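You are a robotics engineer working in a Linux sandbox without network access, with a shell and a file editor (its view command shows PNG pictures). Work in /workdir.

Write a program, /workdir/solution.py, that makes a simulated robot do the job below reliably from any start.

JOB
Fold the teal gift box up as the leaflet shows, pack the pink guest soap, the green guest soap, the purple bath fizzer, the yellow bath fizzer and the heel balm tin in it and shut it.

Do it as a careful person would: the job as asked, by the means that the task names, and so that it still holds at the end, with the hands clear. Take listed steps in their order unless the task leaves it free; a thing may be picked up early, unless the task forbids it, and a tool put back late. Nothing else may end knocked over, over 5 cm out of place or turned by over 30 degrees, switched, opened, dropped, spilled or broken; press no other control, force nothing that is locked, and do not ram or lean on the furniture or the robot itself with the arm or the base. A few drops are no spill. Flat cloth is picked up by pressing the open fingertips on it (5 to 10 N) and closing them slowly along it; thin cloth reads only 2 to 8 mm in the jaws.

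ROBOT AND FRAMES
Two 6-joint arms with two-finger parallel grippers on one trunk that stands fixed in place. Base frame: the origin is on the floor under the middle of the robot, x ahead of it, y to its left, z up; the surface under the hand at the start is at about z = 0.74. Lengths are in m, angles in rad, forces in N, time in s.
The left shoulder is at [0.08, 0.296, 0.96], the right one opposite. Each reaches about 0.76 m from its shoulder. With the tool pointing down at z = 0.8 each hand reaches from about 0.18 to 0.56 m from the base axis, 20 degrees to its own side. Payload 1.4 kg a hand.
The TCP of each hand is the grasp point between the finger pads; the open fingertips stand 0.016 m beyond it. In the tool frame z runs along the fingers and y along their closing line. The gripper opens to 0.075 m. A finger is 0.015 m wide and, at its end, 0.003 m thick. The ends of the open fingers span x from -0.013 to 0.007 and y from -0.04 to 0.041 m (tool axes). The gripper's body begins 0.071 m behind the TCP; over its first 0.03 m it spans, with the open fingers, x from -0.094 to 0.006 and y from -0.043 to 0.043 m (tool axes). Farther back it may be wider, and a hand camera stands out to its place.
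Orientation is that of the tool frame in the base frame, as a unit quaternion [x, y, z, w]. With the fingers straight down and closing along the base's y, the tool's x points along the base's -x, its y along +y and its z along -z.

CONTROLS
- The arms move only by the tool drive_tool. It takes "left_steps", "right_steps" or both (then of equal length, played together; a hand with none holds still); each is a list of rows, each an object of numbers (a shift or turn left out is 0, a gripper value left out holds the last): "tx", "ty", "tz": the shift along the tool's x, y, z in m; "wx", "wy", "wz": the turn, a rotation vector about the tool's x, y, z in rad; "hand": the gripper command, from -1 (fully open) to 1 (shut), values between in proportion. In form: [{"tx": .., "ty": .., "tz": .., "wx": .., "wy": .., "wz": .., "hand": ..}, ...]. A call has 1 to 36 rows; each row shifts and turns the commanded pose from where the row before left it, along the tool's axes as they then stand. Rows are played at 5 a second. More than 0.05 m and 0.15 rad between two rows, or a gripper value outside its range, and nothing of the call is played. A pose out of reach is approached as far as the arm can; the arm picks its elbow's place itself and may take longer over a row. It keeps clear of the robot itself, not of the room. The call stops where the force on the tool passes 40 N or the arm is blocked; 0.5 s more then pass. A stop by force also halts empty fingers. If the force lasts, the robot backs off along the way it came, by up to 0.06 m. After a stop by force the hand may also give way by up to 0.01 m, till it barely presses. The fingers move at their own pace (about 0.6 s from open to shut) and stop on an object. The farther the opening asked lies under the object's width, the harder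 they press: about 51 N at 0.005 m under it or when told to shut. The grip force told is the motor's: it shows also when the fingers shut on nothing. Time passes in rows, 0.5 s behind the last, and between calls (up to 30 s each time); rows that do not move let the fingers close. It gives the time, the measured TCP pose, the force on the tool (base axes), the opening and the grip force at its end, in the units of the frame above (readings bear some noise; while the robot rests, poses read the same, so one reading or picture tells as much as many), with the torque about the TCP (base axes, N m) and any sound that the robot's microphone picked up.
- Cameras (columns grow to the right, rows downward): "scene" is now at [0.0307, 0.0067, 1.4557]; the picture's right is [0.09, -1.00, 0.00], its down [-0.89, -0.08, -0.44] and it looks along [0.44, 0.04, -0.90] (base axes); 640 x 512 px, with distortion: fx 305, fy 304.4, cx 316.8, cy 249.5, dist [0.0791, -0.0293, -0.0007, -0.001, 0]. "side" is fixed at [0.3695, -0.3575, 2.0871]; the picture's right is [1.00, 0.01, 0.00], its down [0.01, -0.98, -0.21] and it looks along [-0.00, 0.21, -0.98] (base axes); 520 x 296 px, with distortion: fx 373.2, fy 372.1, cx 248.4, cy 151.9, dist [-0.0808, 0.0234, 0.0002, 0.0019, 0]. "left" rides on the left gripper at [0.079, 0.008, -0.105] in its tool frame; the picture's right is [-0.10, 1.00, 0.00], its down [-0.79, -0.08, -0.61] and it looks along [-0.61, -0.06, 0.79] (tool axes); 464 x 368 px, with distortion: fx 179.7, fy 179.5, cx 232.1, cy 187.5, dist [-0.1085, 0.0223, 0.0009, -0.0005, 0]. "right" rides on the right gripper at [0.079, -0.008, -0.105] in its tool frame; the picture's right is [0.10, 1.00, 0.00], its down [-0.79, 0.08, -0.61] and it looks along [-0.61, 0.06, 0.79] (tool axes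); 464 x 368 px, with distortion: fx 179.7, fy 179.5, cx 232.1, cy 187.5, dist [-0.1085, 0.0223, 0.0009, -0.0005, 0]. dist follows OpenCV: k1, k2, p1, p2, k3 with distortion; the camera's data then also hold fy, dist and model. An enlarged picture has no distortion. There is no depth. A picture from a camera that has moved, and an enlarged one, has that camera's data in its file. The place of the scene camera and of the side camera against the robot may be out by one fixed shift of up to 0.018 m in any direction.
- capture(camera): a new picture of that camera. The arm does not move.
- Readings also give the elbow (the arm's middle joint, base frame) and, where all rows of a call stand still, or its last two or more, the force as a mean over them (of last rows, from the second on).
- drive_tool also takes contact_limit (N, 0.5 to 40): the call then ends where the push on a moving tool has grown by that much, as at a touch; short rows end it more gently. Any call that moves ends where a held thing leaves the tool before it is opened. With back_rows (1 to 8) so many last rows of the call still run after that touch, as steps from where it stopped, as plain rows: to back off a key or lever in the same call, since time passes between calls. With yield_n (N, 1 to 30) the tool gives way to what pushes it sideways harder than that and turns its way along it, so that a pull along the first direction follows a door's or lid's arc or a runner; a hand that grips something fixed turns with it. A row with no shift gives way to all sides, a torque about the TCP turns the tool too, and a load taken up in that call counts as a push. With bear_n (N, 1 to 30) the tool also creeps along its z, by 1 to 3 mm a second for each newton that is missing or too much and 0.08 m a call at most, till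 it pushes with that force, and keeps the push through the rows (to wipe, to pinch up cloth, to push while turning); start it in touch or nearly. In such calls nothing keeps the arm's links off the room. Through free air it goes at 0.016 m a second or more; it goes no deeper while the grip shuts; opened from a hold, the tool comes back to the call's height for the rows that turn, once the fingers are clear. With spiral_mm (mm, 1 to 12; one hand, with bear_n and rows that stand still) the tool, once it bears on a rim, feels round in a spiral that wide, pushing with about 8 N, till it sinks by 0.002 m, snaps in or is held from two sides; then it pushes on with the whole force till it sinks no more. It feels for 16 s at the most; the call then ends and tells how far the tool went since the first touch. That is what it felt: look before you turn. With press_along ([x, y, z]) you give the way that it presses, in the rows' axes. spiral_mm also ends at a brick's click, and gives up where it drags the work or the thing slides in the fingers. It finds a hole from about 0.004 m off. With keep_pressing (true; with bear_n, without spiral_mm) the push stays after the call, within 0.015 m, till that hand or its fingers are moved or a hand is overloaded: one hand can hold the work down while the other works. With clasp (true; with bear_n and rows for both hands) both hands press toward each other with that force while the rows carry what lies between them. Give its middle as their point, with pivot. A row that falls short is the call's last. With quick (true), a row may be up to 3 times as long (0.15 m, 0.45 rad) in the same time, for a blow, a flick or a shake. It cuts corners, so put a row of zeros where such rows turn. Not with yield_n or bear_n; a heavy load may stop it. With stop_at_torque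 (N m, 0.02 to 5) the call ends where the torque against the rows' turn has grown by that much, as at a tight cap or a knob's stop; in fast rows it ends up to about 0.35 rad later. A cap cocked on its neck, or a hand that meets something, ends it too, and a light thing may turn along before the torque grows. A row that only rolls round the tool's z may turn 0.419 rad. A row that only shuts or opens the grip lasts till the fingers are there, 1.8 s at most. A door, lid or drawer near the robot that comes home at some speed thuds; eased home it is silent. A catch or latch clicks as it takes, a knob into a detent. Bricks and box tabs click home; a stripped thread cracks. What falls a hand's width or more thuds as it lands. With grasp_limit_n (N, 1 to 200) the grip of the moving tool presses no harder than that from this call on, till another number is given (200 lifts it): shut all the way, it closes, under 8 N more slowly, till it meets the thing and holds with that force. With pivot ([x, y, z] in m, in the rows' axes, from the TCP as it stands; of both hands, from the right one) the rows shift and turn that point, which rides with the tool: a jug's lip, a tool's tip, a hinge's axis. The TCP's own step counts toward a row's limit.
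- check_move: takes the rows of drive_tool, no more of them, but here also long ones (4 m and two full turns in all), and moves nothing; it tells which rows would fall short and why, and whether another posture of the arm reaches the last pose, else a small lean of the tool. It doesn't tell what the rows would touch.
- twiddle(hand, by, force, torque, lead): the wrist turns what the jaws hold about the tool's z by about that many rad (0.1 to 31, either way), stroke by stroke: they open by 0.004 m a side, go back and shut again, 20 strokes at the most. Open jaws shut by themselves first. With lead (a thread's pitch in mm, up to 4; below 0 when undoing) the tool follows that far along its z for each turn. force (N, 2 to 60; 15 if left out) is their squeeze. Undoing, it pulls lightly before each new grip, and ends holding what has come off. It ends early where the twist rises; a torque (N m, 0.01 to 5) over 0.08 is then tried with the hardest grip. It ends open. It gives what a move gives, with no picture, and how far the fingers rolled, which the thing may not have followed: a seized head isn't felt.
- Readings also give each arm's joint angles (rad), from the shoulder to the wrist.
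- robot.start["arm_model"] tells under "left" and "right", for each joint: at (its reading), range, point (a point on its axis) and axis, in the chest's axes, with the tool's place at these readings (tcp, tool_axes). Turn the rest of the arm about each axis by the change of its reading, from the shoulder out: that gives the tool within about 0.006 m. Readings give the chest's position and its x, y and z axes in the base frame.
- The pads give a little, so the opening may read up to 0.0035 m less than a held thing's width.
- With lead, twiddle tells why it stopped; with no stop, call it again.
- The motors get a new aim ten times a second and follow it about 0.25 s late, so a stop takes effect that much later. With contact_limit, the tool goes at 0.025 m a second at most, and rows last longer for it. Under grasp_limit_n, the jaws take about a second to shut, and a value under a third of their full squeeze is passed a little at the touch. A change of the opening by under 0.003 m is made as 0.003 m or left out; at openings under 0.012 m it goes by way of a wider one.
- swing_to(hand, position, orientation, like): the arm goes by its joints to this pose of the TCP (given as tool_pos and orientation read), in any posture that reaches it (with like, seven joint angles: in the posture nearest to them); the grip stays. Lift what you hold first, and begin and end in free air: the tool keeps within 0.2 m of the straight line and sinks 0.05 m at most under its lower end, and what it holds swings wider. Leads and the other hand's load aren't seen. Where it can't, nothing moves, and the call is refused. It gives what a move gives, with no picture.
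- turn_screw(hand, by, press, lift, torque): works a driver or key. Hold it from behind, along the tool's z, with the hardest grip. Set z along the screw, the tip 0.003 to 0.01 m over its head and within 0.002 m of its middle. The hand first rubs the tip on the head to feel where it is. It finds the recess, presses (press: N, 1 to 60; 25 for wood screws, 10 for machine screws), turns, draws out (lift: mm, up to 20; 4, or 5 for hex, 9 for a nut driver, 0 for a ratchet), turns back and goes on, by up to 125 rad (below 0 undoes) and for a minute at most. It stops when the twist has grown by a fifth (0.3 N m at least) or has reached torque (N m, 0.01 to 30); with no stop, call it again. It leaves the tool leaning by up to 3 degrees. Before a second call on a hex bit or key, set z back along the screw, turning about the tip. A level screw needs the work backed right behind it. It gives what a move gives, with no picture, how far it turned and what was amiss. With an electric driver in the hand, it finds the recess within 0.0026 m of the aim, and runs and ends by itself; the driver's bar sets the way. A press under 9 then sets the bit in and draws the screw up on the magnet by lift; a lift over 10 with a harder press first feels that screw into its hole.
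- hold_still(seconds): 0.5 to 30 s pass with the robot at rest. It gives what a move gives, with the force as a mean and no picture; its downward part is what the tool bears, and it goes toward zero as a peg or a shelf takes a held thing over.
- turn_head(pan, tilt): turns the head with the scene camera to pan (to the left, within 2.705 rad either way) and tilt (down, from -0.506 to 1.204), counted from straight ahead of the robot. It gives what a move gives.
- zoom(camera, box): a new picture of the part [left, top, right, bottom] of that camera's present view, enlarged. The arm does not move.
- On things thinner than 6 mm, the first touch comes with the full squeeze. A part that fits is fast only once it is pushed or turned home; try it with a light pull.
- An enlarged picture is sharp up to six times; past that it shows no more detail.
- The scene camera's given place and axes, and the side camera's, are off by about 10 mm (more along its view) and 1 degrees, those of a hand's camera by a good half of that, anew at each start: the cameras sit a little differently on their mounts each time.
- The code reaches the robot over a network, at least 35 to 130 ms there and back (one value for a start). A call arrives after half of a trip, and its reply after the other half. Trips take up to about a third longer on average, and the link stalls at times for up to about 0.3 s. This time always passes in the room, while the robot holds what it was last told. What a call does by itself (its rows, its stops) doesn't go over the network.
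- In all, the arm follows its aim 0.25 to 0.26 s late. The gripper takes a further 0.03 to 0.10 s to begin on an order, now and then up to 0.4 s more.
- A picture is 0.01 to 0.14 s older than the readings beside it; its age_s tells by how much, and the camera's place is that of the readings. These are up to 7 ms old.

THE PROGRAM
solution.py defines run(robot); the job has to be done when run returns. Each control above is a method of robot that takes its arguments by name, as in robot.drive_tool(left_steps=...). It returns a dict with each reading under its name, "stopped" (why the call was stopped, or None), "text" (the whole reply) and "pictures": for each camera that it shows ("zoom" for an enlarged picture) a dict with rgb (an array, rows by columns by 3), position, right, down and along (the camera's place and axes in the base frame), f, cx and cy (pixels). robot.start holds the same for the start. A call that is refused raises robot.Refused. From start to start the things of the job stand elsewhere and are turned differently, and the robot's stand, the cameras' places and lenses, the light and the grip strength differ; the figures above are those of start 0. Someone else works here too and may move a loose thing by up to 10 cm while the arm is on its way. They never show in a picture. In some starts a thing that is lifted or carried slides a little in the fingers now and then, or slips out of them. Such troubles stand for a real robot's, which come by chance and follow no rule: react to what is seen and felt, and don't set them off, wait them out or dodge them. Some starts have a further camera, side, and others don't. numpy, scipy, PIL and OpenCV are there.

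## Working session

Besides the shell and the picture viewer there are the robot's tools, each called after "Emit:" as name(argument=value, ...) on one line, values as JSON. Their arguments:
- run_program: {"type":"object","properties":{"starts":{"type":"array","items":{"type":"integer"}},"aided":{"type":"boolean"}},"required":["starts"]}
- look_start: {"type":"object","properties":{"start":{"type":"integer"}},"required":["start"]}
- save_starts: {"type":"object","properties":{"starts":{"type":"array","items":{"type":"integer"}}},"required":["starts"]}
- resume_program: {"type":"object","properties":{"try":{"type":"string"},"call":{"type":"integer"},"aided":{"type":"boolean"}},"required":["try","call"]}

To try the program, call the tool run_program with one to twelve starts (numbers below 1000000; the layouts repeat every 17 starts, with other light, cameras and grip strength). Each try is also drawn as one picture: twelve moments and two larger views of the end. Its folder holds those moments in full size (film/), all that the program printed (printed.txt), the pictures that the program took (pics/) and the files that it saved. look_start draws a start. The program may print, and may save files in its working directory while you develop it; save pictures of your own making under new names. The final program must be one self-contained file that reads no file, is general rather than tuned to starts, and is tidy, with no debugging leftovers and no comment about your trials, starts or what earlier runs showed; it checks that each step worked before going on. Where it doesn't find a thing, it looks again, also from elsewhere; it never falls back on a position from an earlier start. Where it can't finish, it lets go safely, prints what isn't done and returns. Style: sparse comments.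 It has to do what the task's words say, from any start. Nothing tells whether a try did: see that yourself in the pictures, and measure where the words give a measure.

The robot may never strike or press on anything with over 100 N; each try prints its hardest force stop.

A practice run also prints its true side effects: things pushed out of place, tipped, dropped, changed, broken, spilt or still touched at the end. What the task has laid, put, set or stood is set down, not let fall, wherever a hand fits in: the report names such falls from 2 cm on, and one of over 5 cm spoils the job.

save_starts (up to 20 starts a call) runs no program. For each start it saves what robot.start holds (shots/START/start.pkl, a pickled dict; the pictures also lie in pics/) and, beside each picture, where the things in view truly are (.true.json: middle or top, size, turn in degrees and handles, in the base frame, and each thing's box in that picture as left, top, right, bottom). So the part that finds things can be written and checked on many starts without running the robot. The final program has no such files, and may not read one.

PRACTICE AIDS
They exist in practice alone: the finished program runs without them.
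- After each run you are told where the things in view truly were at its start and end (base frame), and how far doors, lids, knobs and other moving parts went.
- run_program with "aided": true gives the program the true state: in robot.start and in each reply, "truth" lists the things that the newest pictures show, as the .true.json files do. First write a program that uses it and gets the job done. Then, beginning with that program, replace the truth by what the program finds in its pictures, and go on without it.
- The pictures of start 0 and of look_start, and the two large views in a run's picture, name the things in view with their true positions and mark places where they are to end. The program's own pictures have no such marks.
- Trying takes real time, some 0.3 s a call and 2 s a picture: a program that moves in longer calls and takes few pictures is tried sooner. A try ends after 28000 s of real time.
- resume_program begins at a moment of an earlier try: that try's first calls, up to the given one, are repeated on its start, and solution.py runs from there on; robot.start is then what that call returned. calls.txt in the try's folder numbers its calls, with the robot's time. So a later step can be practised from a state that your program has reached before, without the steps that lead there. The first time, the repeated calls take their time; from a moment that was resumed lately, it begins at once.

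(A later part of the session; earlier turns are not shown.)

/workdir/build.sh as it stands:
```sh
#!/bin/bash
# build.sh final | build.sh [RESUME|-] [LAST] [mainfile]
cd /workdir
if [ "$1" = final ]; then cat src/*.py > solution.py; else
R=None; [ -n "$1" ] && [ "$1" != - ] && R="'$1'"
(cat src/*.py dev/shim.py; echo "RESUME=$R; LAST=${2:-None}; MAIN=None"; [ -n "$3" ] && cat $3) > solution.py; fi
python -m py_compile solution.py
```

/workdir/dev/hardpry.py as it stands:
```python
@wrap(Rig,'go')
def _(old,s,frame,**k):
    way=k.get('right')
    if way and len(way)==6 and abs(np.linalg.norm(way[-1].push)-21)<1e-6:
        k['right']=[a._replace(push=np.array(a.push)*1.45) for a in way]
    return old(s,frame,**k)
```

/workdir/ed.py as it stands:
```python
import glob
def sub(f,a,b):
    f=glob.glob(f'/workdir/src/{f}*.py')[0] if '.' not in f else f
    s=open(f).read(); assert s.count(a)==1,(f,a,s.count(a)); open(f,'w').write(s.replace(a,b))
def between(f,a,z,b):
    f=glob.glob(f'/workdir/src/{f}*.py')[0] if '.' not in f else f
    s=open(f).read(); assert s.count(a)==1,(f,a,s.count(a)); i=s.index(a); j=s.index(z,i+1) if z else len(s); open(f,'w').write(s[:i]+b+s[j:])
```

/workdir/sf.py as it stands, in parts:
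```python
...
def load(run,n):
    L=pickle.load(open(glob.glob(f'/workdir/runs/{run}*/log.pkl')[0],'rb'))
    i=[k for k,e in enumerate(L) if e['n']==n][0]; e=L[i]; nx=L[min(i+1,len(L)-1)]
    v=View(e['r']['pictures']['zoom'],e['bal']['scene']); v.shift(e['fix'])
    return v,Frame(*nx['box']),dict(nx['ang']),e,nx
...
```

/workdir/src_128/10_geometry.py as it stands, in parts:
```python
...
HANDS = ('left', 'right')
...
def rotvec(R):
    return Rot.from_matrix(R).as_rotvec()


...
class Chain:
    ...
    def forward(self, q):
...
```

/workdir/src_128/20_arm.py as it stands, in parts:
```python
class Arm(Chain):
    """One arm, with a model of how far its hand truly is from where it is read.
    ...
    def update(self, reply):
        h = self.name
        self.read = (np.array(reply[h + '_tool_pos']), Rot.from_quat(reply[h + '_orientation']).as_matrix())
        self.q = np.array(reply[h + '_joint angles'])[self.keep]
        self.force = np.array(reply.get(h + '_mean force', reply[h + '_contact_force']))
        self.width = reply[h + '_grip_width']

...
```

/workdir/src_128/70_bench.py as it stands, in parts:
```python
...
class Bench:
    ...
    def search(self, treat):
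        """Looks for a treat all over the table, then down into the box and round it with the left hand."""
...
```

```bash
cd /workdir && python - <<'E'
import pickle,numpy as np
L=pickle.load(open('runs/132_start1084/log.pkl','rb'))
for e in L:
    if e['n'] in (89,90,91,92,93):
        r=e['r']; print('#',e['n'],e['name'],len(e['kw'].get('right_steps',[])),'stopped=',r['stopped'])
        print('   ',[l for l in r['text'].split('\n') if not l.startswith(('t:','left_','right_','chest','head pan'))])
        print('   ',r['right_tool_pos'],r['right_contact_force'])
E
sed -n 87,124p solution.py >/dev/null; sed -n '/    def aim_for/,/    def camera_basis/p' src/20_arm.py; grep -l "meet the robot" runs/12[0-9]_*/printed.txt runs/1[0-2][0-9]_*/trace.txt 2>/dev/null | head
```

```text
# 89 drive_tool 9 stopped= None
    ["right joints allow a turn about the tool's z of: [3.665, -0.524]"]
    [0.3745, -0.1904, 0.7897] [-8.5, -0.9, 20.9]
# 90 drive_tool 12 stopped= None
    ["right hand out of reach, approached as far as the arm can: row 9 (row 9: the arm would meet the robot's body; short by 0.015 m and 0.052 rad)", "right joints allow a turn about the tool's z of: [1.047, 0.0]"]
    [0.3551, -0.1978, 0.7708] [-7.1, -2.6, 31.2]
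# 91 hold_still 0 stopped= None
    []
    [0.3525, -0.1987, 0.7665] [-3.2, -1.6, 26.8]
# 92 drive_tool 15 stopped= None
    ["right hand out of reach, approached as far as the arm can: row 2 (row 2: the arm would meet the robot's body; short by 0.015 m and 0.052 rad)", "right joints allow a turn about the tool's z of: [1.047, 0.0]"]
    [0.352, -0.1981, 0.7657] [-2.9, -0.7, 29.6]
# 93 drive_tool 10 stopped= None
    ["right joints allow a turn about the tool's z of: [3.84, -0.349]"]
    [0.2737, -0.2351, 0.7768] [1.8, 0.6, 2.2]
    def aim_for(self, p, R, q, push=None, point=TIP):
        """The command that truly brings the TCP to this pose and makes the tip push with this force,
        the joint angles there and the shortfall."""
        for _ in range(2):
            d, D = self.offset(q)
            aim = p - d, D.T @ R
            q, miss = self.inverse(*aim, q)
        self.strain = np.zeros(6)
        if push is not None and np.any(push):
            at, Q, P, A = self.forward(q)
            torque = np.cross(A, at + Q @ point - P) @ push
            self.strain = torque * self.FLEX
            to, S = self.forward(q + torque / self.STIFFNESS + self.strain)[:2]
            aim = aim[0] + to - at, S @ Q.T @ aim[1]
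        return aim, q, miss

    def aim_tip(self, point, R, q, push, finger):
        """The command for the fingertips, and its joint angles. At the wrist's limit, the fingers lean outward."""
        for lean in (*range(0, 32, 2), 0):
            S = about(np.cross(point - self.shoulder, EZ), lean) @ R
            aim, there, miss = self.aim_for(point - S @ TIP, S, q, push, TIP + finger / 1000 * EY)
            if miss < 0.001:
                break
        return aim, there

    def reaches(self, frame, at):
        """Whether the arm gets there with some reach to spare and with the hand off the trunk."""
        R, strain = frame.R @ at.turn, self.strain
        p = frame.world(at.point) - R @ TIP
        (aim, S), q, _ = self.aim_for(p, R, self.at, frame.R @ at.push, TIP + at.finger / 1000 * EY)
        miss = self.aim_for(p + 0.011 * unit((p - self.shoulder) * (1, 1, 0)), R, q)[2]
        self.strain = strain
        return miss < 0.001 and all(np.linalg.norm(np.maximum((aim + S @ middle)[::2] - self.TRUNK_CORNER, 0)) > radius
                                    for middle, radius in self.BULGES)

    def compliance(self, point):
        p, R, P, A = self.forward(self.q)
        J = np.cross(A, p + R @ point - P).T
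        return J * (1 / self.STIFFNESS + self.FLEX) @ J.T

    def step_to(self, pose):
        p, R = self.aim
        return np.r_[R.T @ (pose[0] - p), rotvec(R.T @ pose[1])]

    def row(self, step, jaws=None):
        """The row of drive_tool for this step, which from now on counts as made."""
        p, R = self.aim
        self.aim = p + R @ step[:3], R @ turn(step[3:])
        row = dict(zip(('tx', 'ty', 'tz', 'wx', 'wy', 'wz'), map(float, step)))
        return row if jaws is None else {**row, 'hand': float(np.clip(1 - jaws / 37.5, -1, 1))}

    def camera_basis(self, view):
runs/122_start1049/trace.txt
runs/122_start341/trace.txt
```

```bash
cd /workdir && grep -H "out of reach" runs/1[12][0-9]_*/trace.txt | sed -E 's/right hand out of reach, approached as far as the arm can//; s/left hand out of reach, approached as far as the arm can//' | cut -c1-260 | tail -30; ls runs/1[12][0-9]_*/trace.txt | wc -l; sed -n 125,160p solution.py >/dev/null; sed -n '/^class Arm/,/    def basis/p' src/20_arm.py
```

```text
runs/122_start341/trace.txt:#209 turn_ear  r -109,111,80 e=-18,1,43 F=-1,-0,1 w=44.3/0  : row 1 (row 1: the arm would meet the robot's body; short by 0.019 m and 0.0 rad)
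runs/122_start341/trace.txt:#217 turn_ear  r -109,111,78 e=-17,1,42 F=-0,-1,-0 w=44.3/0  : row 1 (row 1: the arm would meet the robot's body; short by 0.017 m and 0.0 rad)
runs/125_start1060/trace.txt:#278 seat_tabs  l -13,82,11 e=-3,4,-6 F=3,-5,-2 w=28.4/0 inner=88 top=91 : row 1 (row 1: the arm would meet the other arm; short by 0.007 m and 0.017 rad)
runs/125_start1060/trace.txt:#279 release  l -12,83,10 e=13,1,-64 F=2,-3,-0 w=44.4/0 inner=85 top=94 : row 5 (row 5: the arm would meet the other arm; short by 0.01 m and 0.0 rad)
runs/125_start1060/trace.txt:#281 persist  l -13,83,80 e=98,-448,-120 F=-0,1,-1 w=44.4/0  : row 3 (row 3: the arm would meet the other arm; short by 0.01 m and 0.0 rad)
runs/125_start1060/trace.txt:#282 release  l -13,84,82 e=11,1,-60 F=2,-2,1 w=60.3/0  : row 5 (row 5: the arm would meet the other arm; short by 0.01 m and 0.0 rad)
runs/125_start1060/trace.txt:#320 seat_tabs  r 69,74,54 e=-4,1,-15 F=-1,-2,27 w=0.0/43  : row 1 (row 1: the arm would meet the other arm; short by 0.009 m and 0.017 rad)
runs/125_start1060/trace.txt:#321 release  l -12,78,14 e=13,-2,-59 F=0,-1,0 w=44.4/0  : row 5 (row 5: the arm would meet the other arm; short by 0.01 m and 0.0 rad)
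runs/125_start1060/trace.txt:#323 persist  l -14,77,85 e=118,-450,-115 F=5,-5,-2 w=44.4/0 [407,-183,-4 t0]  : row 3 (row 3: the arm would meet the other arm; short by 0.007 m and 0.0 rad)
runs/125_start1060/trace.txt:#324 release  l -12,77,85 e=13,1,-63 F=0,-0,0 w=60.3/0  : row 5 (row 5: the arm would meet the other arm; short by 0.01 m and 0.0 rad)
runs/125_start1060/trace.txt:#363 seat_tabs  r 68,74,54 e=-4,1,-15 F=-3,-2,29 w=0.0/44  : row 2 (row 2: the arm would meet the other arm; short by 0.011 m and 0.035 rad)
runs/125_start1060/trace.txt:#364 release  l -11,80,12 e=13,-1,-62 F=1,-0,-0 w=44.4/0  : row 5 (row 5: the arm would meet the other arm; short by 0.01 m and 0.0 rad)
runs/125_start1060/trace.txt:#366 persist  l -11,79,84 e=139,-440,-116 F=2,-2,-0 w=44.4/0  : row 3 (row 3: the arm would meet the other arm; short by 0.013 m and 0.0 rad)
runs/125_start1060/trace.txt:GAVE UP Snag('a pose is out of reach')
runs/125_start1063/trace.txt:#286 seat_tabs  l -12,81,15 e=-2,3,-2 F=0,-0,0 w=28.5/0 inner=89 top=90 : row 1 (row 1: the arm would meet the other arm; short by 0.005 m and 0.017 rad)
runs/125_start1063/trace.txt:#287 release  l -12,82,16 e=11,1,-61 F=-0,1,-0 w=44.5/0  : row 5 (row 5: the arm would meet the other arm; short by 0.01 m and 0.0 rad)
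runs/125_start1063/trace.txt:#289 persist  l -13,83,64 e=124,-441,-136 F=-3,6,-1 w=44.5/0  : row 3 (row 3: the arm would meet the other arm; short by 0.024 m and 0.0 rad)
runs/125_start1063/trace.txt:#290 release  l -12,82,66 e=12,-0,-61 F=-1,0,-1 w=60.5/0  : row 5 (row 5: the arm would meet the other arm; short by 0.01 m and 0.0 rad)
runs/125_start1063/trace.txt:#324 seat_tabs  r 69,74,60 e=1,-2,5 F=3,-2,24 w=0.0/42  : row 3 (row 3: the arm would meet the other arm; short by 0.004 m and 0.017 rad)
runs/125_start1063/trace.txt:#325 release  l -21,83,8 e=10,5,-64 F=-2,2,1 w=25.0/0  : row 5 (row 5: the arm would meet the other arm; short by 0.01 m and 0.0 rad)
runs/125_start1063/trace.txt:#327 persist  l -21,82,68 e=136,-437,-132 F=-0,1,-2 w=25.0/0  : row 3 (row 3: the arm would meet the other arm; short by 0.018 m and 0.0 rad)
runs/125_start1063/trace.txt:#328 release  l -21,83,67 e=10,1,-63 F=1,-1,-0 w=41.0/0  : row 5 (row 5: the arm would meet the other arm; short by 0.01 m and 0.0 rad)
runs/125_start1063/trace.txt:#365 seat_tabs  l -21,84,8 e=-11,6,-9 F=-0,-0,2 w=28.2/0  : row 1 (row 1: the arm would meet the other arm; short by 0.017 m and 0.052 rad)
runs/125_start1063/trace.txt:#366 release  l -20,87,8 e=11,3,-62 F=-0,-1,1 w=44.2/0  : row 5 (row 5: the arm would meet the other arm; short by 0.01 m and 0.0 rad)
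runs/126_start1060/trace.txt:#301 seat_tabs  l -16,83,9 e=-6,5,-8 F=-2,2,0 w=28.4/0 inner=88 top=91 : row 3 (row 3: the arm would meet the other arm; short by 0.009 m and 0.017 rad)
runs/126_start1060/trace.txt:#302 release  l -16,84,10 e=11,1,-62 F=0,0,0 w=44.1/0  : row 5 (row 5: the arm would meet the other arm; short by 0.01 m and 0.0 rad)
runs/126_start1060/trace.txt:#304 withdraw  l -16,83,78 e=92,-453,-122 F=-3,5,-1 w=44.4/0  : row 3 (row 3: the arm would meet the other arm; short by 0.013 m and 0.0 rad)
runs/126_start1060/trace.txt:#305 withdraw  r 37,-45,96 e=128,349,-94 F=-4,-0,-0 w=29.9/0 [398,-188,-1 t0]  : row 7 (row 7: the arm would meet the other arm; short by 0.028 m and 0.035 rad)
runs/126_start1060/trace.txt:#342 seat_tabs  l -18,85,10 e=-8,7,-7 F=-2,3,-0 w=28.4/0  : row 3 (row 3: the arm would meet the other arm; short by 0.008 m and 0.017 rad)
runs/126_start1060/trace.txt:#343 release  l -17,84,10 e=11,0,-62 F=-1,0,1 w=44.4/0  : row 5 (row 5: the arm would meet the other arm; short by 0.01 m and 0.017 rad)
33
class Arm(Chain):
    """One arm, with a model of how far its hand truly is from where it is read.

    The error is linear in joint offsets, a shift and lean of the arm's foot, sag under its own
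    weight, link lengths, and the seat of the hand camera."""

    MASSES = np.array([1.47, 0.98, 0.47, 0.40, 0.65])
    STIFFNESS = np.array([80.0, 80.0, 80.0, 10.0, 10.0, 10.0])
    FLEX = np.array([0.0025, 0.0011, 0.0014, 0.005, 0.006, 0.003])
    BULGES = ((0.087, 0, -0.117), 0.048), ((-0.046, 0, -0.169), 0.08)
    TRUNK_CORNER = 0.148, 0.848
    OWN = 17
    strain = np.zeros(6)

    def __init__(self, name, start):
        super().__init__(start['arm_model'][name], np.array(start['chest position']))
        self.name = name
        self.shoulder = self.points[0].copy()
        self.forget()
        self.update(start)
        self.aim = self.read

    def forget(self):
        self.info = np.eye(self.OWN + 6)
        self.sum = np.zeros(self.OWN + 6)
        self.sum[11:15] = 1.0
        self.error = self.sum.copy()

    def update(self, reply):
        h = self.name
        self.read = (np.array(reply[h + '_tool_pos']), Rot.from_quat(reply[h + '_orientation']).as_matrix())
        self.q = np.array(reply[h + '_joint angles'])[self.keep]
        self.force = np.array(reply.get(h + '_mean force', reply[h + '_contact_force']))
        self.width = reply[h + '_grip_width']

    def basis(self, q):
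```

```bash
cd /workdir && ls shots | head -3; cat > /tmp/est.py <<'E'
import pickle,sys,glob,numpy as np
src=''.join(open(f).read() for f in sorted(glob.glob('/workdir/src/*.py'))); exec(src)
np.set_printoptions(suppress=True,precision=1,linewidth=200)
st=pickle.load(open(sorted(glob.glob('/workdir/shots/*/start.pkl'))[0],'rb'))
def implied(arm,r):
    h=arm.name; p,R,P,A=arm.forward(arm.q)
    torque=np.cross(A,p-P)@r[h+'_contact_force']+A@r[h+'_torque']
    to,S=arm.forward(arm.q-torque/arm.STIFFNESS)[:2]
    return arm.read[0]+to-p,S@R.T@arm.read[1]
for run in sys.argv[1:]:
    L=pickle.load(open(f'/workdir/runs/{run}/log.pkl','rb'))
    arms={h:Arm(h,st) for h in HANDS}; known={h:False for h in HANDS}; out=[]
    for e in L:
        r=e['r']
        if 'left_tool_pos' not in r: continue
        for h,a in arms.items():
            a.update(r)
            if e['name']=='swing_to' and e['kw']['hand']==h:
                a.aim=np.array(e['kw']['position']),Rot.from_quat(e['kw']['orientation']).as_matrix(); known[h]=True
            rows=e['kw'].get(h+'_steps')
            if e['name']=='drive_tool' and rows:
                for row in rows: a.row(np.array([row[k] for k in('tx','ty','tz','wx','wy','wz')]))
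        if e['name']=='drive_tool':
            if r['stopped'] or 'out of reach' in r['text']:
                known={h:False for h in HANDS}
            for h,a in arms.items():
                if known[h] and e['kw'].get(h+'_steps'):
                    im=implied(a,r)
                    out.append((np.linalg.norm(a.force),1000*np.linalg.norm(a.read[0]-a.aim[0]),1000*np.linalg.norm(im[0]-a.aim[0]),57.3*np.linalg.norm(rotvec(a.read[1].T@a.aim[1])),57.3*np.linalg.norm(rotvec(im[1].T@a.aim[1]))))
    out=np.array(out)
    if not len(out): print(run,'none'); continue
    for lo,hi in((0,5),(5,12),(12,22),(22,60)):
        s=out[(out[:,0]>=lo)&(out[:,0]<hi)]
        if len(s): print(run,f'F {lo}-{hi} n={len(s)} median read/implied mm, deg',np.median(s[:,1:],0),'max',s[:,1:].max(0))
E
python /tmp/est.py 130_start1084 125_start1060 126_start1060 122_start1049; sed -n '/^#320 /,/^#323 /p' runs/125_start1060/trace.txt | cut -c1-150
```

```text
0
1
10
130_start1084 F 0-5 n=36 median read/implied mm, deg [2.3 7.8 0.5 1.7] max [ 6.9 31.4  1.2  7. ]
130_start1084 F 5-12 n=8 median read/implied mm, deg [11.6  7.9  2.3  1.9] max [60.7 52.4 11.5 12.4]
130_start1084 F 12-22 n=1 median read/implied mm, deg [88.  12.6 16.6  3.2] max [88.  12.6 16.6  3.2]
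130_start1084 F 22-60 n=7 median read/implied mm, deg [100.9   9.5  17.8   2.2] max [137.9  18.2  27.5   4.2]
125_start1060 F 0-5 n=39 median read/implied mm, deg [ 4.3 10.4  0.6  2.1] max [25.2 33.5  4.6  6.6]
125_start1060 F 5-12 n=10 median read/implied mm, deg [ 2.4 37.8  0.4  9. ] max [27.5 54.8  2.8 13.4]
125_start1060 F 12-22 n=4 median read/implied mm, deg [58.2  5.7  7.9  1.5] max [66.9 12.8  9.2  2.7]
125_start1060 F 22-60 n=4 median read/implied mm, deg [88.6 14.5 12.4  3.1] max [100.   22.4  14.1   4.8]
126_start1060 F 0-5 n=37 median read/implied mm, deg [ 3.4 10.4  0.6  2.3] max [43.2 27.8  7.5  6.8]
126_start1060 F 5-12 n=9 median read/implied mm, deg [ 3.6 36.9  0.6  9.2] max [28.7 48.9  2.7 12. ]
126_start1060 F 12-22 n=4 median read/implied mm, deg [55.9 12.3  7.7  2.8] max [68.8 25.5  8.3  5.8]
126_start1060 F 22-60 n=4 median read/implied mm, deg [85.1 10.1 11.8  2.2] max [101.9  28.6  13.1   6.7]
122_start1049 F 0-5 n=20 median read/implied mm, deg [ 2.2 11.3  0.5  2.7] max [ 4.1 37.1  1.1  8.5]
122_start1049 F 5-12 n=7 median read/implied mm, deg [23.4 22.9  4.7  5.3] max [53.9 47.7 10.7 11.1]
122_start1049 F 12-22 n=1 median read/implied mm, deg [57.3  9.2  2.6  2.2] max [57.3  9.2  2.6  2.2]
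122_start1049 F 22-60 n=4 median read/implied mm, deg [113.9  11.2  22.6   2.9] max [126.8  27.   26.5   5.8]
#320 seat_tabs  r 69,74,54 e=-4,1,-15 F=-1,-2,27 w=0.0/43  right hand out of reach, approached as far as the arm can: row 1 (row 1: the arm would meet
#321 release  l -12,78,14 e=13,-2,-59 F=0,-1,0 w=44.4/0  left hand out of reach, approached as far as the arm can: row 5 (row 5: the arm would meet th
#322 release  r 63,70,56 e=-12,1,-61 F=1,1,10 w=15.7/0 [406,-183,-3 t0]  
#323 persist  l -14,77,85 e=118,-450,-115 F=5,-5,-2 w=44.4/0 [407,-183,-4 t0]  left hand out of reach, approached as far as the arm can: row 3 (row 3:
```

```bash
cd /workdir && python - <<'E'
from ed import sub
sub('60','''            rows, reached = {hand + '_steps': [] for hand in plans}, []
            while k < n and len(reached) < 36:
''','''            rows, before, reached = {hand + '_steps': [] for hand in plans}, [], []
            while k < n and len(reached) < 36:
                before.append({hand: arm.aim for hand, arm in self.arms.items()})
''')
sub('60','''                # A stop resets the command of both hands to about where they are.
                for hand, arm in self.arms.items():
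                    plans.setdefault(hand, [(arm.aim, None)])
                    arm.aim = arm.read
                self.adrift = set(HANDS)
                row, slips = re.search(r'row (\\d+)', reply['text']), slips + 1
''','''                row, slips = re.search(r'row (\\d+)', reply['text']), slips + 1
                last = min(int(row[1]), len(reached)) - 1 if row else -1
                # A stop resets the command of both hands to where they are; a row out of reach leaves a push on.
                for hand, arm in self.arms.items():
                    plans.setdefault(hand, [(arm.aim, None)])
                    pushing = not reply['stopped'] and np.linalg.norm(before[last][hand][0] - arm.read[0]) > 0.04
                    arm.aim = before[last][hand] if pushing else arm.read
                self.adrift = set(HANDS)
''')
sub('60','''                k = min(reached[min(int(row[1]), len(reached)) - 1], n - 1)''','''                k = min(reached[last], n - 1)''')
E
sed -n '/    def go(self, frame/,/    def settle/p' src/60_rig.py; ./build.sh 130_start1084/mark_62 3 dev/hardpry.py
```

```text
    def go(self, frame, pace=30, swing=0.145, grip=None, ease=False, **ways):
        """Takes one hand or both through their waypoints, at pace mm and swing rad a row at most. The jaws get
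        their new opening at once, or bit by bit with ease, and press with grip newtons at most."""
        plans = {hand: self.plan(hand, frame, way, pace, swing, ease) for hand, way in ways.items()}
        options = {} if grip is None else {'grasp_limit_n': grip}
        n, k, slips = max(map(len, plans.values())), 0, 0
        while k < n:
            rows, before, reached = {hand + '_steps': [] for hand in plans}, [], []
            while k < n and len(reached) < 36:
                before.append({hand: arm.aim for hand, arm in self.arms.items()})
                targets = {hand: plan[min(k, len(plan) - 1)] for hand, plan in plans.items()}
                steps = {hand: self.arms[hand].step_to(aim) for hand, (aim, _) in targets.items()}
                excess = max(1, *(np.linalg.norm(step.reshape(2, 3).T / (0.048, 0.148), axis=0).max()
                                  for step in steps.values()))
                for hand, (_, jaws) in targets.items():
                    rows[hand + '_steps'].append(self.arms[hand].row(steps[hand] / excess, jaws))
                k += int(excess == 1)
                reached.append(k)
            reply = self.call('drive_tool', **rows, **options)
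            trouble = reply['stopped'] or ('hand out of reach' in reply['text'] and 'a pose is out of reach')
            if trouble:
                row, slips = re.search(r'row (\d+)', reply['text']), slips + 1
                last = min(int(row[1]), len(reached)) - 1 if row else -1
                # A stop resets the command of both hands to where they are; a row out of reach leaves a push on.
                for hand, arm in self.arms.items():
                    plans.setdefault(hand, [(arm.aim, None)])
                    pushing = not reply['stopped'] and np.linalg.norm(before[last][hand][0] - arm.read[0]) > 0.04
                    arm.aim = before[last][hand] if pushing else arm.read
                self.adrift = set(HANDS)
                near_enough = re.search(r'(at its end|this posture).*short by 0\.0[01]', reply['text'])
                if not (near_enough or 'left the tool' in trouble) or not row or slips > 12:
                    for hand, arm in self.arms.items():
                        self.goals[hand] = At(arm.tip, arm.pose[1], self.goals[hand].jaws)
                    raise Snag(trouble)
                k = min(reached[last], n - 1)

    def settle(self, hand):
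```

Emit:
resume_program(try="130_start1084", call=62, aided=true)

```text
start 1084: the program ran to its end; ended at 341 s after 132 calls; force stops 0; side effects: none; picture: runs/133_start1084/film.png
truly, at the start (base frame, m): teal gift box middle [0.317, -0.194, 0.741], turned -158.0 degrees; pink guest soap middle [0.26, 0.17, 0.753], turned -87.0 degrees; teal gift box inside top [0.318, -0.195, 0.743], turned -158.0 degrees; green guest soap middle [0.342, 0.088, 0.753], turned -87.0 degrees; purple bath fizzer middle [0.26, 0.088, 0.753], turned -90.0 degrees; yellow bath fizzer middle [0.342, 0.17, 0.753], turned -90.0 degrees; heel balm tin middle [0.422, 0.13, 0.753], turned -90.0 degrees; teal gift box wall top middle [0.265, -0.068, 0.741], turned to -0.0 degrees (shut 90.0, open 0.0); teal gift box front wall middle [0.276, -0.095, 0.741], turned to -0.0 degrees (shut 90.0, open 0.0); teal gift box inner wall middle [0.255, -0.042, 0.741], turned to -0.0 degrees (shut 90.0, open 0.0); teal gift box right front ear middle [0.168, -0.139, 0.741], turned to -0.0 degrees (shut 90.0, open 0.0); teal gift box left front ear middle [0.385, -0.05, 0.741], turned to -0.0 degrees (shut 90.0, open 0.0); soap tray middle [0.34, 0.13, 0.745], turned -90.0 degrees; teal gift box right side middle [0.209, -0.238, 0.741], turned to 0.0 degrees (shut 90.0, open 0.0); teal gift box left side middle [0.426, -0.149, 0.741], turned to 0.0 degrees (shut 90.0, open 0.0); teal gift box back wall middle [0.358, -0.293, 0.741], turned to -0.0 degrees (shut 90.0, open 0.0)
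truly, at the end (base frame, m): teal gift box middle [0.384, -0.2, 0.742], turned 176.0 degrees; pink guest soap middle [0.26, 0.17, 0.753], turned -87.0 degrees; teal gift box inside top [0.384, -0.202, 0.743], turned 176.0 degrees; green guest soap middle [0.342, 0.088, 0.753], turned -87.0 degrees; purple bath fizzer middle [0.26, 0.088, 0.753], turned -90.0 degrees; yellow bath fizzer middle [0.342, 0.17, 0.753], turned -90.0 degrees; heel balm tin middle [0.422, 0.13, 0.753], turned -90.0 degrees; teal gift box left side middle [0.478, -0.207, 0.767], turned to 82.5 degrees (shut 90.0, open 0.0); teal gift box left back ear middle [0.473, -0.313, 0.766], turned to -4.5 degrees (shut 90.0, open 0.0); teal gift box left front ear middle [0.487, -0.1, 0.767], turned to -2.1 degrees (shut 90.0, open 0.0); gift box leaflet middle [0.652, -0.231, 0.873], turned -78.0 degrees; teal gift box back wall middle [0.376, -0.307, 0.742], turned to -0.0 degrees (shut 90.0, open 0.0); teal gift box front wall middle [0.391, -0.093, 0.742], turned to 0.5 degrees (shut 90.0, open 0.0); teal gift box wall top middle [0.393, -0.064, 0.742], turned to 0.1 degrees (shut 90.0, open 0.0); teal gift box left lid wing middle [0.475, -0.42, 0.742], turned to 0.2 degrees (shut 90.0, open 0.0); teal gift box right side middle [0.287, -0.193, 0.767], turned to 77.9 degrees (shut 90.0, open 0.0)
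truly, parts that move: teal gift box wall top turns from 90 (shut) to 0 (open) degrees: -0 at the start, -0 to 0.2 on the way, 0.1 at the end; teal gift box front wall turns from 90 (shut) to 0 (open) degrees: -0 at the start, -0 to 1.1 on the way, 0.5 at the end; teal gift box inner wall turns from 90 (shut) to 0 (open) degrees: -0 at the start, -0 to 0.1 on the way, 0.1 at the end; teal gift box right front ear turns from 90 (shut) to 0 (open) degrees: -0 at the start, -1.1 to 0.1 on the way, -0.5 at the end; teal gift box left front ear turns from 90 (shut) to 0 (open) degrees: -0 at the start, -17.8 to -0 on the way, -2.1 at the end; teal gift box right side turns from 90 (shut) to 0 (open) degrees: 0 at the start, 0 to 131.2 on the way, 77.9 at the end; teal gift box left side turns from 90 (shut) to 0 (open) degrees: 0 at the start, 0 to 144.4 on the way, 82.5 at the end; teal gift box back wall turns from 90 (shut) to 0 (open) degrees: -0 at the start, -1.5 to 0.1 on the way, -0 at the end
3@194
```

```bash
cd /workdir && grep -E "bend_over|release|slide|fit " runs/133_start1084/trace.txt | cut -c1-230 | head -34
```

```text
   fit 333,-195,23 moved[-3.1 -1.   0.4] err[ 0.3  0.3 -0.7] mis=0.000 d=0.3 fs14/19
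   fit 330,-197,24 moved[-2.7 -0.8  0.4] err[ 0.1  0.5 -0.3] mis=0.000 d=0.3 fs35/40
#87 bend_over  r 124,-20,26 e=-0,-0,2 F=-1,0,0 w=29.3/0  
#88 bend_over  r 98,-21,43 e=0,-1,6 F=4,1,2 w=2.3/22 fs=79 
#89 bend_over  r 71,-21,38 e=-1,-1,6 F=-6,2,18 w=2.3/22 fs=121 
#90 bend_over  r 59,-20,27 e=4,0,11 F=-4,0,29 w=5.5/26 fbe=-6 ffe=-6 fs=140 right hand out of reach, approached as far as the arm can: row 9 (row 9: the arm would meet the robot's body; short by 0.015 m and 0.052 rad)
#91 bend_over hold_still  [313,-198,23 t0] fbe=-18 ffe=-18 fs=144 
#92 bend_over  r 80,-22,88 e=0,-2,1 F=-1,0,-3 w=30.4/0 [315,-198,23 t0] fbe=-5 ffe=-4 fs=83 
   fit 334,-198,24 moved[ 2.7 -2.4  0.3] err[ 0.5 -0.6  0. ] mis=0.000 d=0.3 fs81
#100 slide  r 93,-20,28 e=-0,0,2 F=-0,-0,1 w=2.3/28 [316,-198,23 t0] fs=85 
#101 slide  r 98,-20,88 e=-1,-0,-3 F=-5,-2,-1 w=30.4/0 [404,-196,0 t0] fs=83 
   fit 423,-194,1 moved[-2.2  0.6  1. ] err[0.6 0.2 0.1] mis=0.000 d=0.3 fs83
   fit 422,-194,1 moved[-1.3 -0.4  0.1] err[ 0.4 -0.3  0.2] mis=0.000 d=0.3 fs83 ns18
   fit 423,-194,1 moved[ 1.4 -0.1  0.1] err[-0.2 -0.4  0.2] mis=0.000 d=0.3 fs82 ns35
#125 bend_over  r -125,-39,22 e=1,1,0 F=1,-1,1 w=29.3/0  
#126 bend_over  r -93,-41,41 e=6,-1,4 F=-2,-1,2 w=2.3/27 [415,-197,0 t0] ns=74 
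#127 bend_over  r -58,-41,35 e=11,-1,5 F=1,-0,12 w=2.3/26 ns=127 
#128 bend_over  r -66,-46,46 e=-10,-6,32 F=1,-1,36 w=2.3/19 [409,-202,0 t1] ns=129 stopped in row 11 (right hand): the arm was blocked; the commanded pose is now the measured one
#129 bend_over hold_still  [414,-200,0 t0]  
#130 bend_over  r -68,-39,66 e=11,1,-21 F=-0,0,-2 w=30.4/0 [421,-201,0 t0] ns=74 
   fit 439,-199,1 moved[15.8 -5.3 -0.3] err[-0.3 -0.7 -0.1] mis=0.000 d=0.3 fs75/82? ns74
#137 bend_over  r -102,-40,37 e=-0,-0,1 F=-1,-1,1 w=20.7/0  
#138 bend_over  r -100,-41,37 e=-1,-1,0 F=-1,-1,-0 w=2.3/23 [420,-201,0 t0] ns=77 
#139 bend_over  r -70,-39,31 e=0,1,1 F=-2,-1,9 w=2.3/23 [421,-199,0 t0] ns=128 
#140 bend_over  r -79,-43,43 e=-23,-3,28 F=-4,-2,34 w=2.7/20 [414,-203,-1 t1] ns=131 stopped in row 11 (right hand): the arm was blocked; the commanded pose is now the measured one
#141 bend_over hold_still  [418,-201,0 t0]  
#142 bend_over  r -70,-37,67 e=10,3,-20 F=1,-1,-4 w=29.6/0 [430,-207,3 t0] ns=76 
   fit 449,-205,3 moved[10.2 -5.5  2.4] err[ 0.8 -0.2 -0.7] mis=0.000 d=0.3 fs71/82? ns75
#149 bend_over  r -101,-40,37 e=0,-0,0 F=0,-0,1 w=19.5/0  
#150 bend_over  r -101,-41,37 e=-2,-1,-0 F=-1,-1,0 w=2.3/22 [429,-207,3 t0]  
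#151 bend_over  r -72,-40,32 e=-2,-0,0 F=-3,-2,9 w=2.3/22 [429,-206,3 t0] ns=126 
#152 bend_over  r -77,-44,40 e=-22,-4,25 F=-1,-1,33 w=2.7/20 [426,-210,2 t1] ns=130 stopped in row 11 (right hand): the arm was blocked; the commanded pose is now the measured one
#153 bend_over hold_still  [428,-208,2 t0]  
#154 bend_over  r -72,-39,71 e=7,1,-16 F=-1,1,-1 w=29.6/0 [435,-211,4 t0] ns=78 
```

```bash
cd /workdir && ./build.sh final && rm -rf src_134 && cp -r src src_134 && cp solution.py sol_134.py && diff solution.py sol_128.py; awk 'length>120' solution.py | wc -l; ls -d runs/*_start11[0-3][0-9] 2>/dev/null; cat sig.py | head -20
```

```text
840c840
<             rows, before, reached = {hand + '_steps': [] for hand in plans}, [], []
---
>             rows, reached = {hand + '_steps': [] for hand in plans}, []
842d841
<                 before.append({hand: arm.aim for hand, arm in self.arms.items()})
854,856c853
<                 row, slips = re.search(r'row (\d+)', reply['text']), slips + 1
<                 last = min(int(row[1]), len(reached)) - 1 if row else -1
<                 # A stop resets the command of both hands to where they are; a row out of reach leaves a push on.
---
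>                 # A stop resets the command of both hands to about where they are.
859,860c856
<                     pushing = not reply['stopped'] and np.linalg.norm(before[last][hand][0] - arm.read[0]) > 0.04
<                     arm.aim = before[last][hand] if pushing else arm.read
---
>                     arm.aim = arm.read
861a858
>                 row, slips = re.search(r'row (\d+)', reply['text']), slips + 1
867c864
<                 k = min(reached[last], n - 1)
---
>                 k = min(reached[min(int(row[1]), len(reached)) - 1], n - 1)
1230,1232c1227
<             # After a force stop the hand still unwinds: drawn straight out, it would hook the panel and drag the box.
<             with suppress(Snag):
<                 self.go(right=way + way[-1:] * 2)
---
>             self.go(right=way + way[-1:] * 2)
0
runs/129_start1100
# sig.py RUNPREFIX: drives between pictures (c = capture, S = swing_to)
import sys,glob
for p in sys.argv[1:]:
  for d in sorted(glob.glob(f'runs/{p}*')):
    out=[];n=0;s=''
    for l in open(d+'/calls.txt'):
        k=l.split()[-1]
        if k=='swing_to': s='S'
        if k in('zoom','capture'): out.append(f"{n}{s}{'c' if k=='capture' else ''}"+(f"@{l.split()[0]}" if n>14 else ''));n=0;s=''
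        else: n+=1
    print(d[5:],' '.join(out[24:]))
```

Emit:
run_program(starts=[1101,1102,1103,1104,1105,1106,1107,1108,1109,1110,1111,1112])

```text
start 1101: the program ran to its end; ended at 1067 s after 541 calls; force stops 0; side effects: none; picture: runs/134_start1101/film.png
truly, at the start (base frame, m): teal gift box middle [0.317, -0.194, 0.741], turned -158.0 degrees; pink guest soap middle [0.26, 0.17, 0.753], turned -87.0 degrees; teal gift box inside top [0.318, -0.195, 0.743], turned -158.0 degrees; green guest soap middle [0.342, 0.088, 0.753], turned -87.0 degrees; purple bath fizzer middle [0.26, 0.088, 0.753], turned -90.0 degrees; yellow bath fizzer middle [0.342, 0.17, 0.753], turned -90.0 degrees; heel balm tin middle [0.422, 0.13, 0.753], turned -90.0 degrees; soap tray middle [0.34, 0.13, 0.745], turned -90.0 degrees; teal gift box inner wall middle [0.255, -0.042, 0.741], turned to -0.0 degrees (shut 90.0, open 0.0); teal gift box front wall middle [0.276, -0.095, 0.741], turned to -0.0 degrees (shut 90.0, open 0.0); teal gift box left front ear middle [0.385, -0.05, 0.741], turned to -0.0 degrees (shut 90.0, open 0.0); teal gift box wall top middle [0.265, -0.068, 0.741], turned to -0.0 degrees (shut 90.0, open 0.0); teal gift box left side middle [0.426, -0.149, 0.741], turned to 0.0 degrees (shut 90.0, open 0.0); teal gift box right side middle [0.209, -0.238, 0.741], turned to 0.0 degrees (shut 90.0, open 0.0); teal gift box right front ear middle [0.168, -0.139, 0.741], turned to -0.0 degrees (shut 90.0, open 0.0); teal gift box back wall middle [0.358, -0.293, 0.741], turned to -0.0 degrees (shut 90.0, open 0.0)
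truly, at the end (base frame, m): teal gift box middle [0.396, -0.081, 0.741], turned -178.0 degrees; pink guest soap middle [0.361, -0.054, 0.752], turned -88.0 degrees; teal gift box inside top [0.396, -0.083, 0.743], turned -178.0 degrees; green guest soap middle [0.43, -0.052, 0.752], turned -89.0 degrees; purple bath fizzer middle [0.399, -0.117, 0.752], turned -59.0 degrees; yellow bath fizzer middle [0.345, -0.107, 0.752], turned -89.0 degrees; heel balm tin middle [0.444, -0.104, 0.752], turned -85.0 degrees; soap tray middle [0.34, 0.13, 0.745], turned -90.0 degrees; yellow t-shirt middle [0.609, 0.35, 0.782], its own corners (two of the hem, then the upper outer ends) [[0.609, 0.423, 0.745], [0.623, 0.35, 0.745], [0.516, 0.296, 0.745], [0.694, 0.399, 0.745]], the middle of its top edge [0.6, 0.27, 0.751], 19% lying open; small washing basket middle [0.61, 0.35, 0.782], turned -180.0 degrees; teal gift box wall top middle [0.394, -0.002, 0.792], turned to 91.3 degrees (shut 90.0, open 0.0); teal gift box right front ear middle [0.332, -0.004, 0.767], turned to 89.6 degrees (shut 90.0, open 0.0); teal gift box front wall middle [0.394, 0.001, 0.767], turned to 89.4 degrees (shut 90.0, open 0.0); teal gift box inner wall middle [0.394, -0.006, 0.767], turned to 87.9 degrees (shut 90.0, open 0.0); teal gift box lid flap middle [0.394, -0.01, 0.765], turned to 86.2 degrees (shut 90.0, open 0.0); teal gift box left front ear middle [0.456, -0.001, 0.767], turned to 89.6 degrees (shut 90.0, open 0.0)
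truly, parts that move: teal gift box inner wall turns from 90 (shut) to 0 (open) degrees: -0 at the start, -0 to 108.3 on the way, 87.9 at the end; teal gift box front wall turns from 90 (shut) to 0 (open) degrees: -0 at the start, -0.1 to 91 on the way, 89.4 at the end; teal gift box left front ear turns from 90 (shut) to 0 (open) degrees: -0 at the start, -11.6 to 149.1 on the way, 89.6 at the end; teal gift box wall top turns from 90 (shut) to 0 (open) degrees: -0 at the start, -0.5 to 96.2 on the way, 91.3 at the end; teal gift box left side turns from 90 (shut) to 0 (open) degrees: 0 at the start, 0 to 141.9 on the way, 90.7 at the end; teal gift box right side turns from 90 (shut) to 0 (open) degrees: 0 at the start, 0 to 143.6 on the way, 89.6 at the end; teal gift box right front ear turns from 90 (shut) to 0 (open) degrees: -0 at the start, -15.7 to 150.2 on the way, 89.6 at the end; teal gift box back wall turns from 90 (shut) to 0 (open) degrees: -0 at the start, -0.5 to 90.5 on the way, 88.7 at the end
The box is folded, packed and shut.

start 1102: the program ran to its end; ended at 1198 s after 588 calls; force stops 0; side effects: none; picture: runs/134_start1102/film.png
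truly, at the start (base frame, m): teal gift box middle [0.399, -0.158, 0.741], turned -172.0 degrees; pink guest soap middle [0.31, 0.17, 0.753], turned -87.0 degrees; teal gift box inside top [0.399, -0.16, 0.743], turned -172.0 degrees; green guest soap middle [0.392, 0.088, 0.753], turned -87.0 degrees; purple bath fizzer middle [0.31, 0.088, 0.753], turned -90.0 degrees; yellow bath fizzer middle [0.392, 0.17, 0.753], turned -90.0 degrees; heel balm tin middle [0.472, 0.13, 0.753], turned -90.0 degrees; teal gift box right front ear middle [0.269, -0.067, 0.741], turned to -0.0 degrees (shut 90.0, open 0.0); teal gift box front wall middle [0.385, -0.052, 0.741], turned to -0.0 degrees (shut 90.0, open 0.0); soap tray middle [0.39, 0.13, 0.745], turned -90.0 degrees; teal gift box wall top middle [0.381, -0.023, 0.741], turned to -0.0 degrees (shut 90.0, open 0.0); teal gift box right side middle [0.283, -0.174, 0.741], turned to 0.0 degrees (shut 90.0, open 0.0); teal gift box inner wall middle [0.377, 0.005, 0.741], turned to -0.0 degrees (shut 90.0, open 0.0); teal gift box left front ear middle [0.501, -0.036, 0.741], turned to -0.0 degrees (shut 90.0, open 0.0); teal gift box right back ear middle [0.297, -0.279, 0.741], turned to 0.0 degrees (shut 90.0, open 0.0); teal gift box left side middle [0.515, -0.142, 0.741], turned to 0.0 degrees (shut 90.0, open 0.0)
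truly, at the end (base frame, m): teal gift box middle [0.403, -0.085, 0.741], turned -180.0 degrees; pink guest soap middle [0.371, -0.057, 0.752], turned -89.0 degrees; teal gift box inside top [0.403, -0.086, 0.743], turned -180.0 degrees; green guest soap middle [0.438, -0.058, 0.752], turned -90.0 degrees; purple bath fizzer middle [0.401, -0.121, 0.752], turned -68.0 degrees; yellow bath fizzer middle [0.354, -0.115, 0.752], turned -89.0 degrees; heel balm tin middle [0.451, -0.11, 0.752], turned -89.0 degrees; soap tray middle [0.39, 0.13, 0.745], turned -90.0 degrees; yellow t-shirt middle [0.659, 0.35, 0.782], its own corners (two of the hem, then the upper outer ends) [[0.659, 0.423, 0.745], [0.673, 0.35, 0.745], [0.566, 0.296, 0.745], [0.744, 0.399, 0.745]], the middle of its top edge [0.65, 0.27, 0.751], 19% lying open; small washing basket middle [0.66, 0.35, 0.782], turned -180.0 degrees; teal gift box wall top middle [0.402, -0.006, 0.792], turned to 92.5 degrees (shut 90.0, open 0.0); teal gift box front wall middle [0.402, -0.003, 0.767], turned to 89.5 degrees (shut 90.0, open 0.0); teal gift box inner wall middle [0.402, -0.01, 0.767], turned to 86.7 degrees (shut 90.0, open 0.0); teal gift box right back ear middle [0.34, -0.164, 0.767], turned to 89.5 degrees (shut 90.0, open 0.0); teal gift box lid flap middle [0.402, -0.015, 0.765], turned to 85.0 degrees (shut 90.0, open 0.0); teal gift box back wall middle [0.403, -0.167, 0.767], turned to 87.7 degrees (shut 90.0, open 0.0)
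truly, parts that move: teal gift box right front ear turns from 90 (shut) to 0 (open) degrees: -0 at the start, -6.6 to 150.6 on the way, 89.6 at the end; teal gift box front wall turns from 90 (shut) to 0 (open) degrees: -0 at the start, -0.1 to 90.6 on the way, 89.5 at the end; teal gift box wall top turns from 90 (shut) to 0 (open) degrees: -0 at the start, -0.3 to 97.2 on the way, 92.5 at the end; teal gift box right side turns from 90 (shut) to 0 (open) degrees: 0 at the start, 0 to 139.3 on the way, 89.7 at the end; teal gift box inner wall turns from 90 (shut) to 0 (open) degrees: -0 at the start, -0 to 110.2 on the way, 86.7 at the end; teal gift box left front ear turns from 90 (shut) to 0 (open) degrees: -0 at the start, -22.8 to 148.4 on the way, 89.6 at the end; teal gift box right back ear turns from 90 (shut) to 0 (open) degrees: 0 at the start, -6.7 to 148.2 on the way, 89.5 at the end; teal gift box left side turns from 90 (shut) to 0 (open) degrees: 0 at the start, 0 to 146.5 on the way, 90.8 at the end
The box is folded, packed and shut.

start 1103: the program ran to its end; ended at 1048 s after 525 calls; force stops 0; side effects: none; picture: runs/134_start1103/film.png
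truly, at the start (base frame, m): teal gift box middle [0.41, -0.134, 0.741], turned -175.0 degrees; pink guest soap middle [0.31, 0.22, 0.753], turned -87.0 degrees; teal gift box inside top [0.41, -0.136, 0.743], turned -175.0 degrees; green guest soap middle [0.392, 0.138, 0.753], turned -87.0 degrees; purple bath fizzer middle [0.31, 0.138, 0.753], turned -90.0 degrees; yellow bath fizzer middle [0.392, 0.22, 0.753], turned -90.0 degrees; heel balm tin middle [0.472, 0.18, 0.753], turned -90.0 degrees; teal gift box right side middle [0.293, -0.144, 0.741], turned to 0.0 degrees (shut 90.0, open 0.0); teal gift box right front ear middle [0.285, -0.036, 0.741], turned to -0.0 degrees (shut 90.0, open 0.0); teal gift box front wall middle [0.401, -0.027, 0.741], turned to -0.0 degrees (shut 90.0, open 0.0); teal gift box wall top middle [0.399, 0.002, 0.741], turned to -0.0 degrees (shut 90.0, open 0.0); teal gift box right back ear middle [0.302, -0.25, 0.741], turned to 0.0 degrees (shut 90.0, open 0.0); teal gift box inner wall middle [0.397, 0.03, 0.741], turned to -0.0 degrees (shut 90.0, open 0.0); teal gift box back wall middle [0.419, -0.241, 0.741], turned to -0.0 degrees (shut 90.0, open 0.0); soap tray middle [0.39, 0.18, 0.745], turned -90.0 degrees; teal gift box left side middle [0.527, -0.124, 0.741], turned to 0.0 degrees (shut 90.0, open 0.0)
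truly, at the end (base frame, m): teal gift box middle [0.397, -0.075, 0.741], turned -178.0 degrees; pink guest soap middle [0.359, -0.049, 0.752], turned -88.0 degrees; teal gift box inside top [0.397, -0.077, 0.743], turned -178.0 degrees; green guest soap middle [0.431, -0.047, 0.752], turned -88.0 degrees; purple bath fizzer middle [0.399, -0.111, 0.752], turned -88.0 degrees; yellow bath fizzer middle [0.345, -0.102, 0.752], turned -88.0 degrees; heel balm tin middle [0.447, -0.099, 0.752], turned -87.0 degrees; soap tray middle [0.39, 0.18, 0.745], turned -90.0 degrees; teal gift box wall top middle [0.394, 0.003, 0.792], turned to 90.9 degrees (shut 90.0, open 0.0); teal gift box right front ear middle [0.331, 0.001, 0.767], turned to 89.6 degrees (shut 90.0, open 0.0); yellow t-shirt middle [0.659, 0.399, 0.782], its own corners (two of the hem, then the upper outer ends) [[0.659, 0.473, 0.745], [0.673, 0.4, 0.745], [0.566, 0.346, 0.745], [0.744, 0.449, 0.745]], the middle of its top edge [0.65, 0.32, 0.751], 19% lying open; teal gift box front wall middle [0.393, 0.007, 0.767], turned to 89.4 degrees (shut 90.0, open 0.0); small washing basket middle [0.66, 0.4, 0.782], turned 180.0 degrees; teal gift box inner wall middle [0.394, 0.0, 0.767], turned to 88.3 degrees (shut 90.0, open 0.0); teal gift box lid flap middle [0.394, -0.005, 0.765], turned to 85.0 degrees (shut 90.0, open 0.0); teal gift box left front ear middle [0.456, 0.006, 0.767], turned to 89.6 degrees (shut 90.0, open 0.0)
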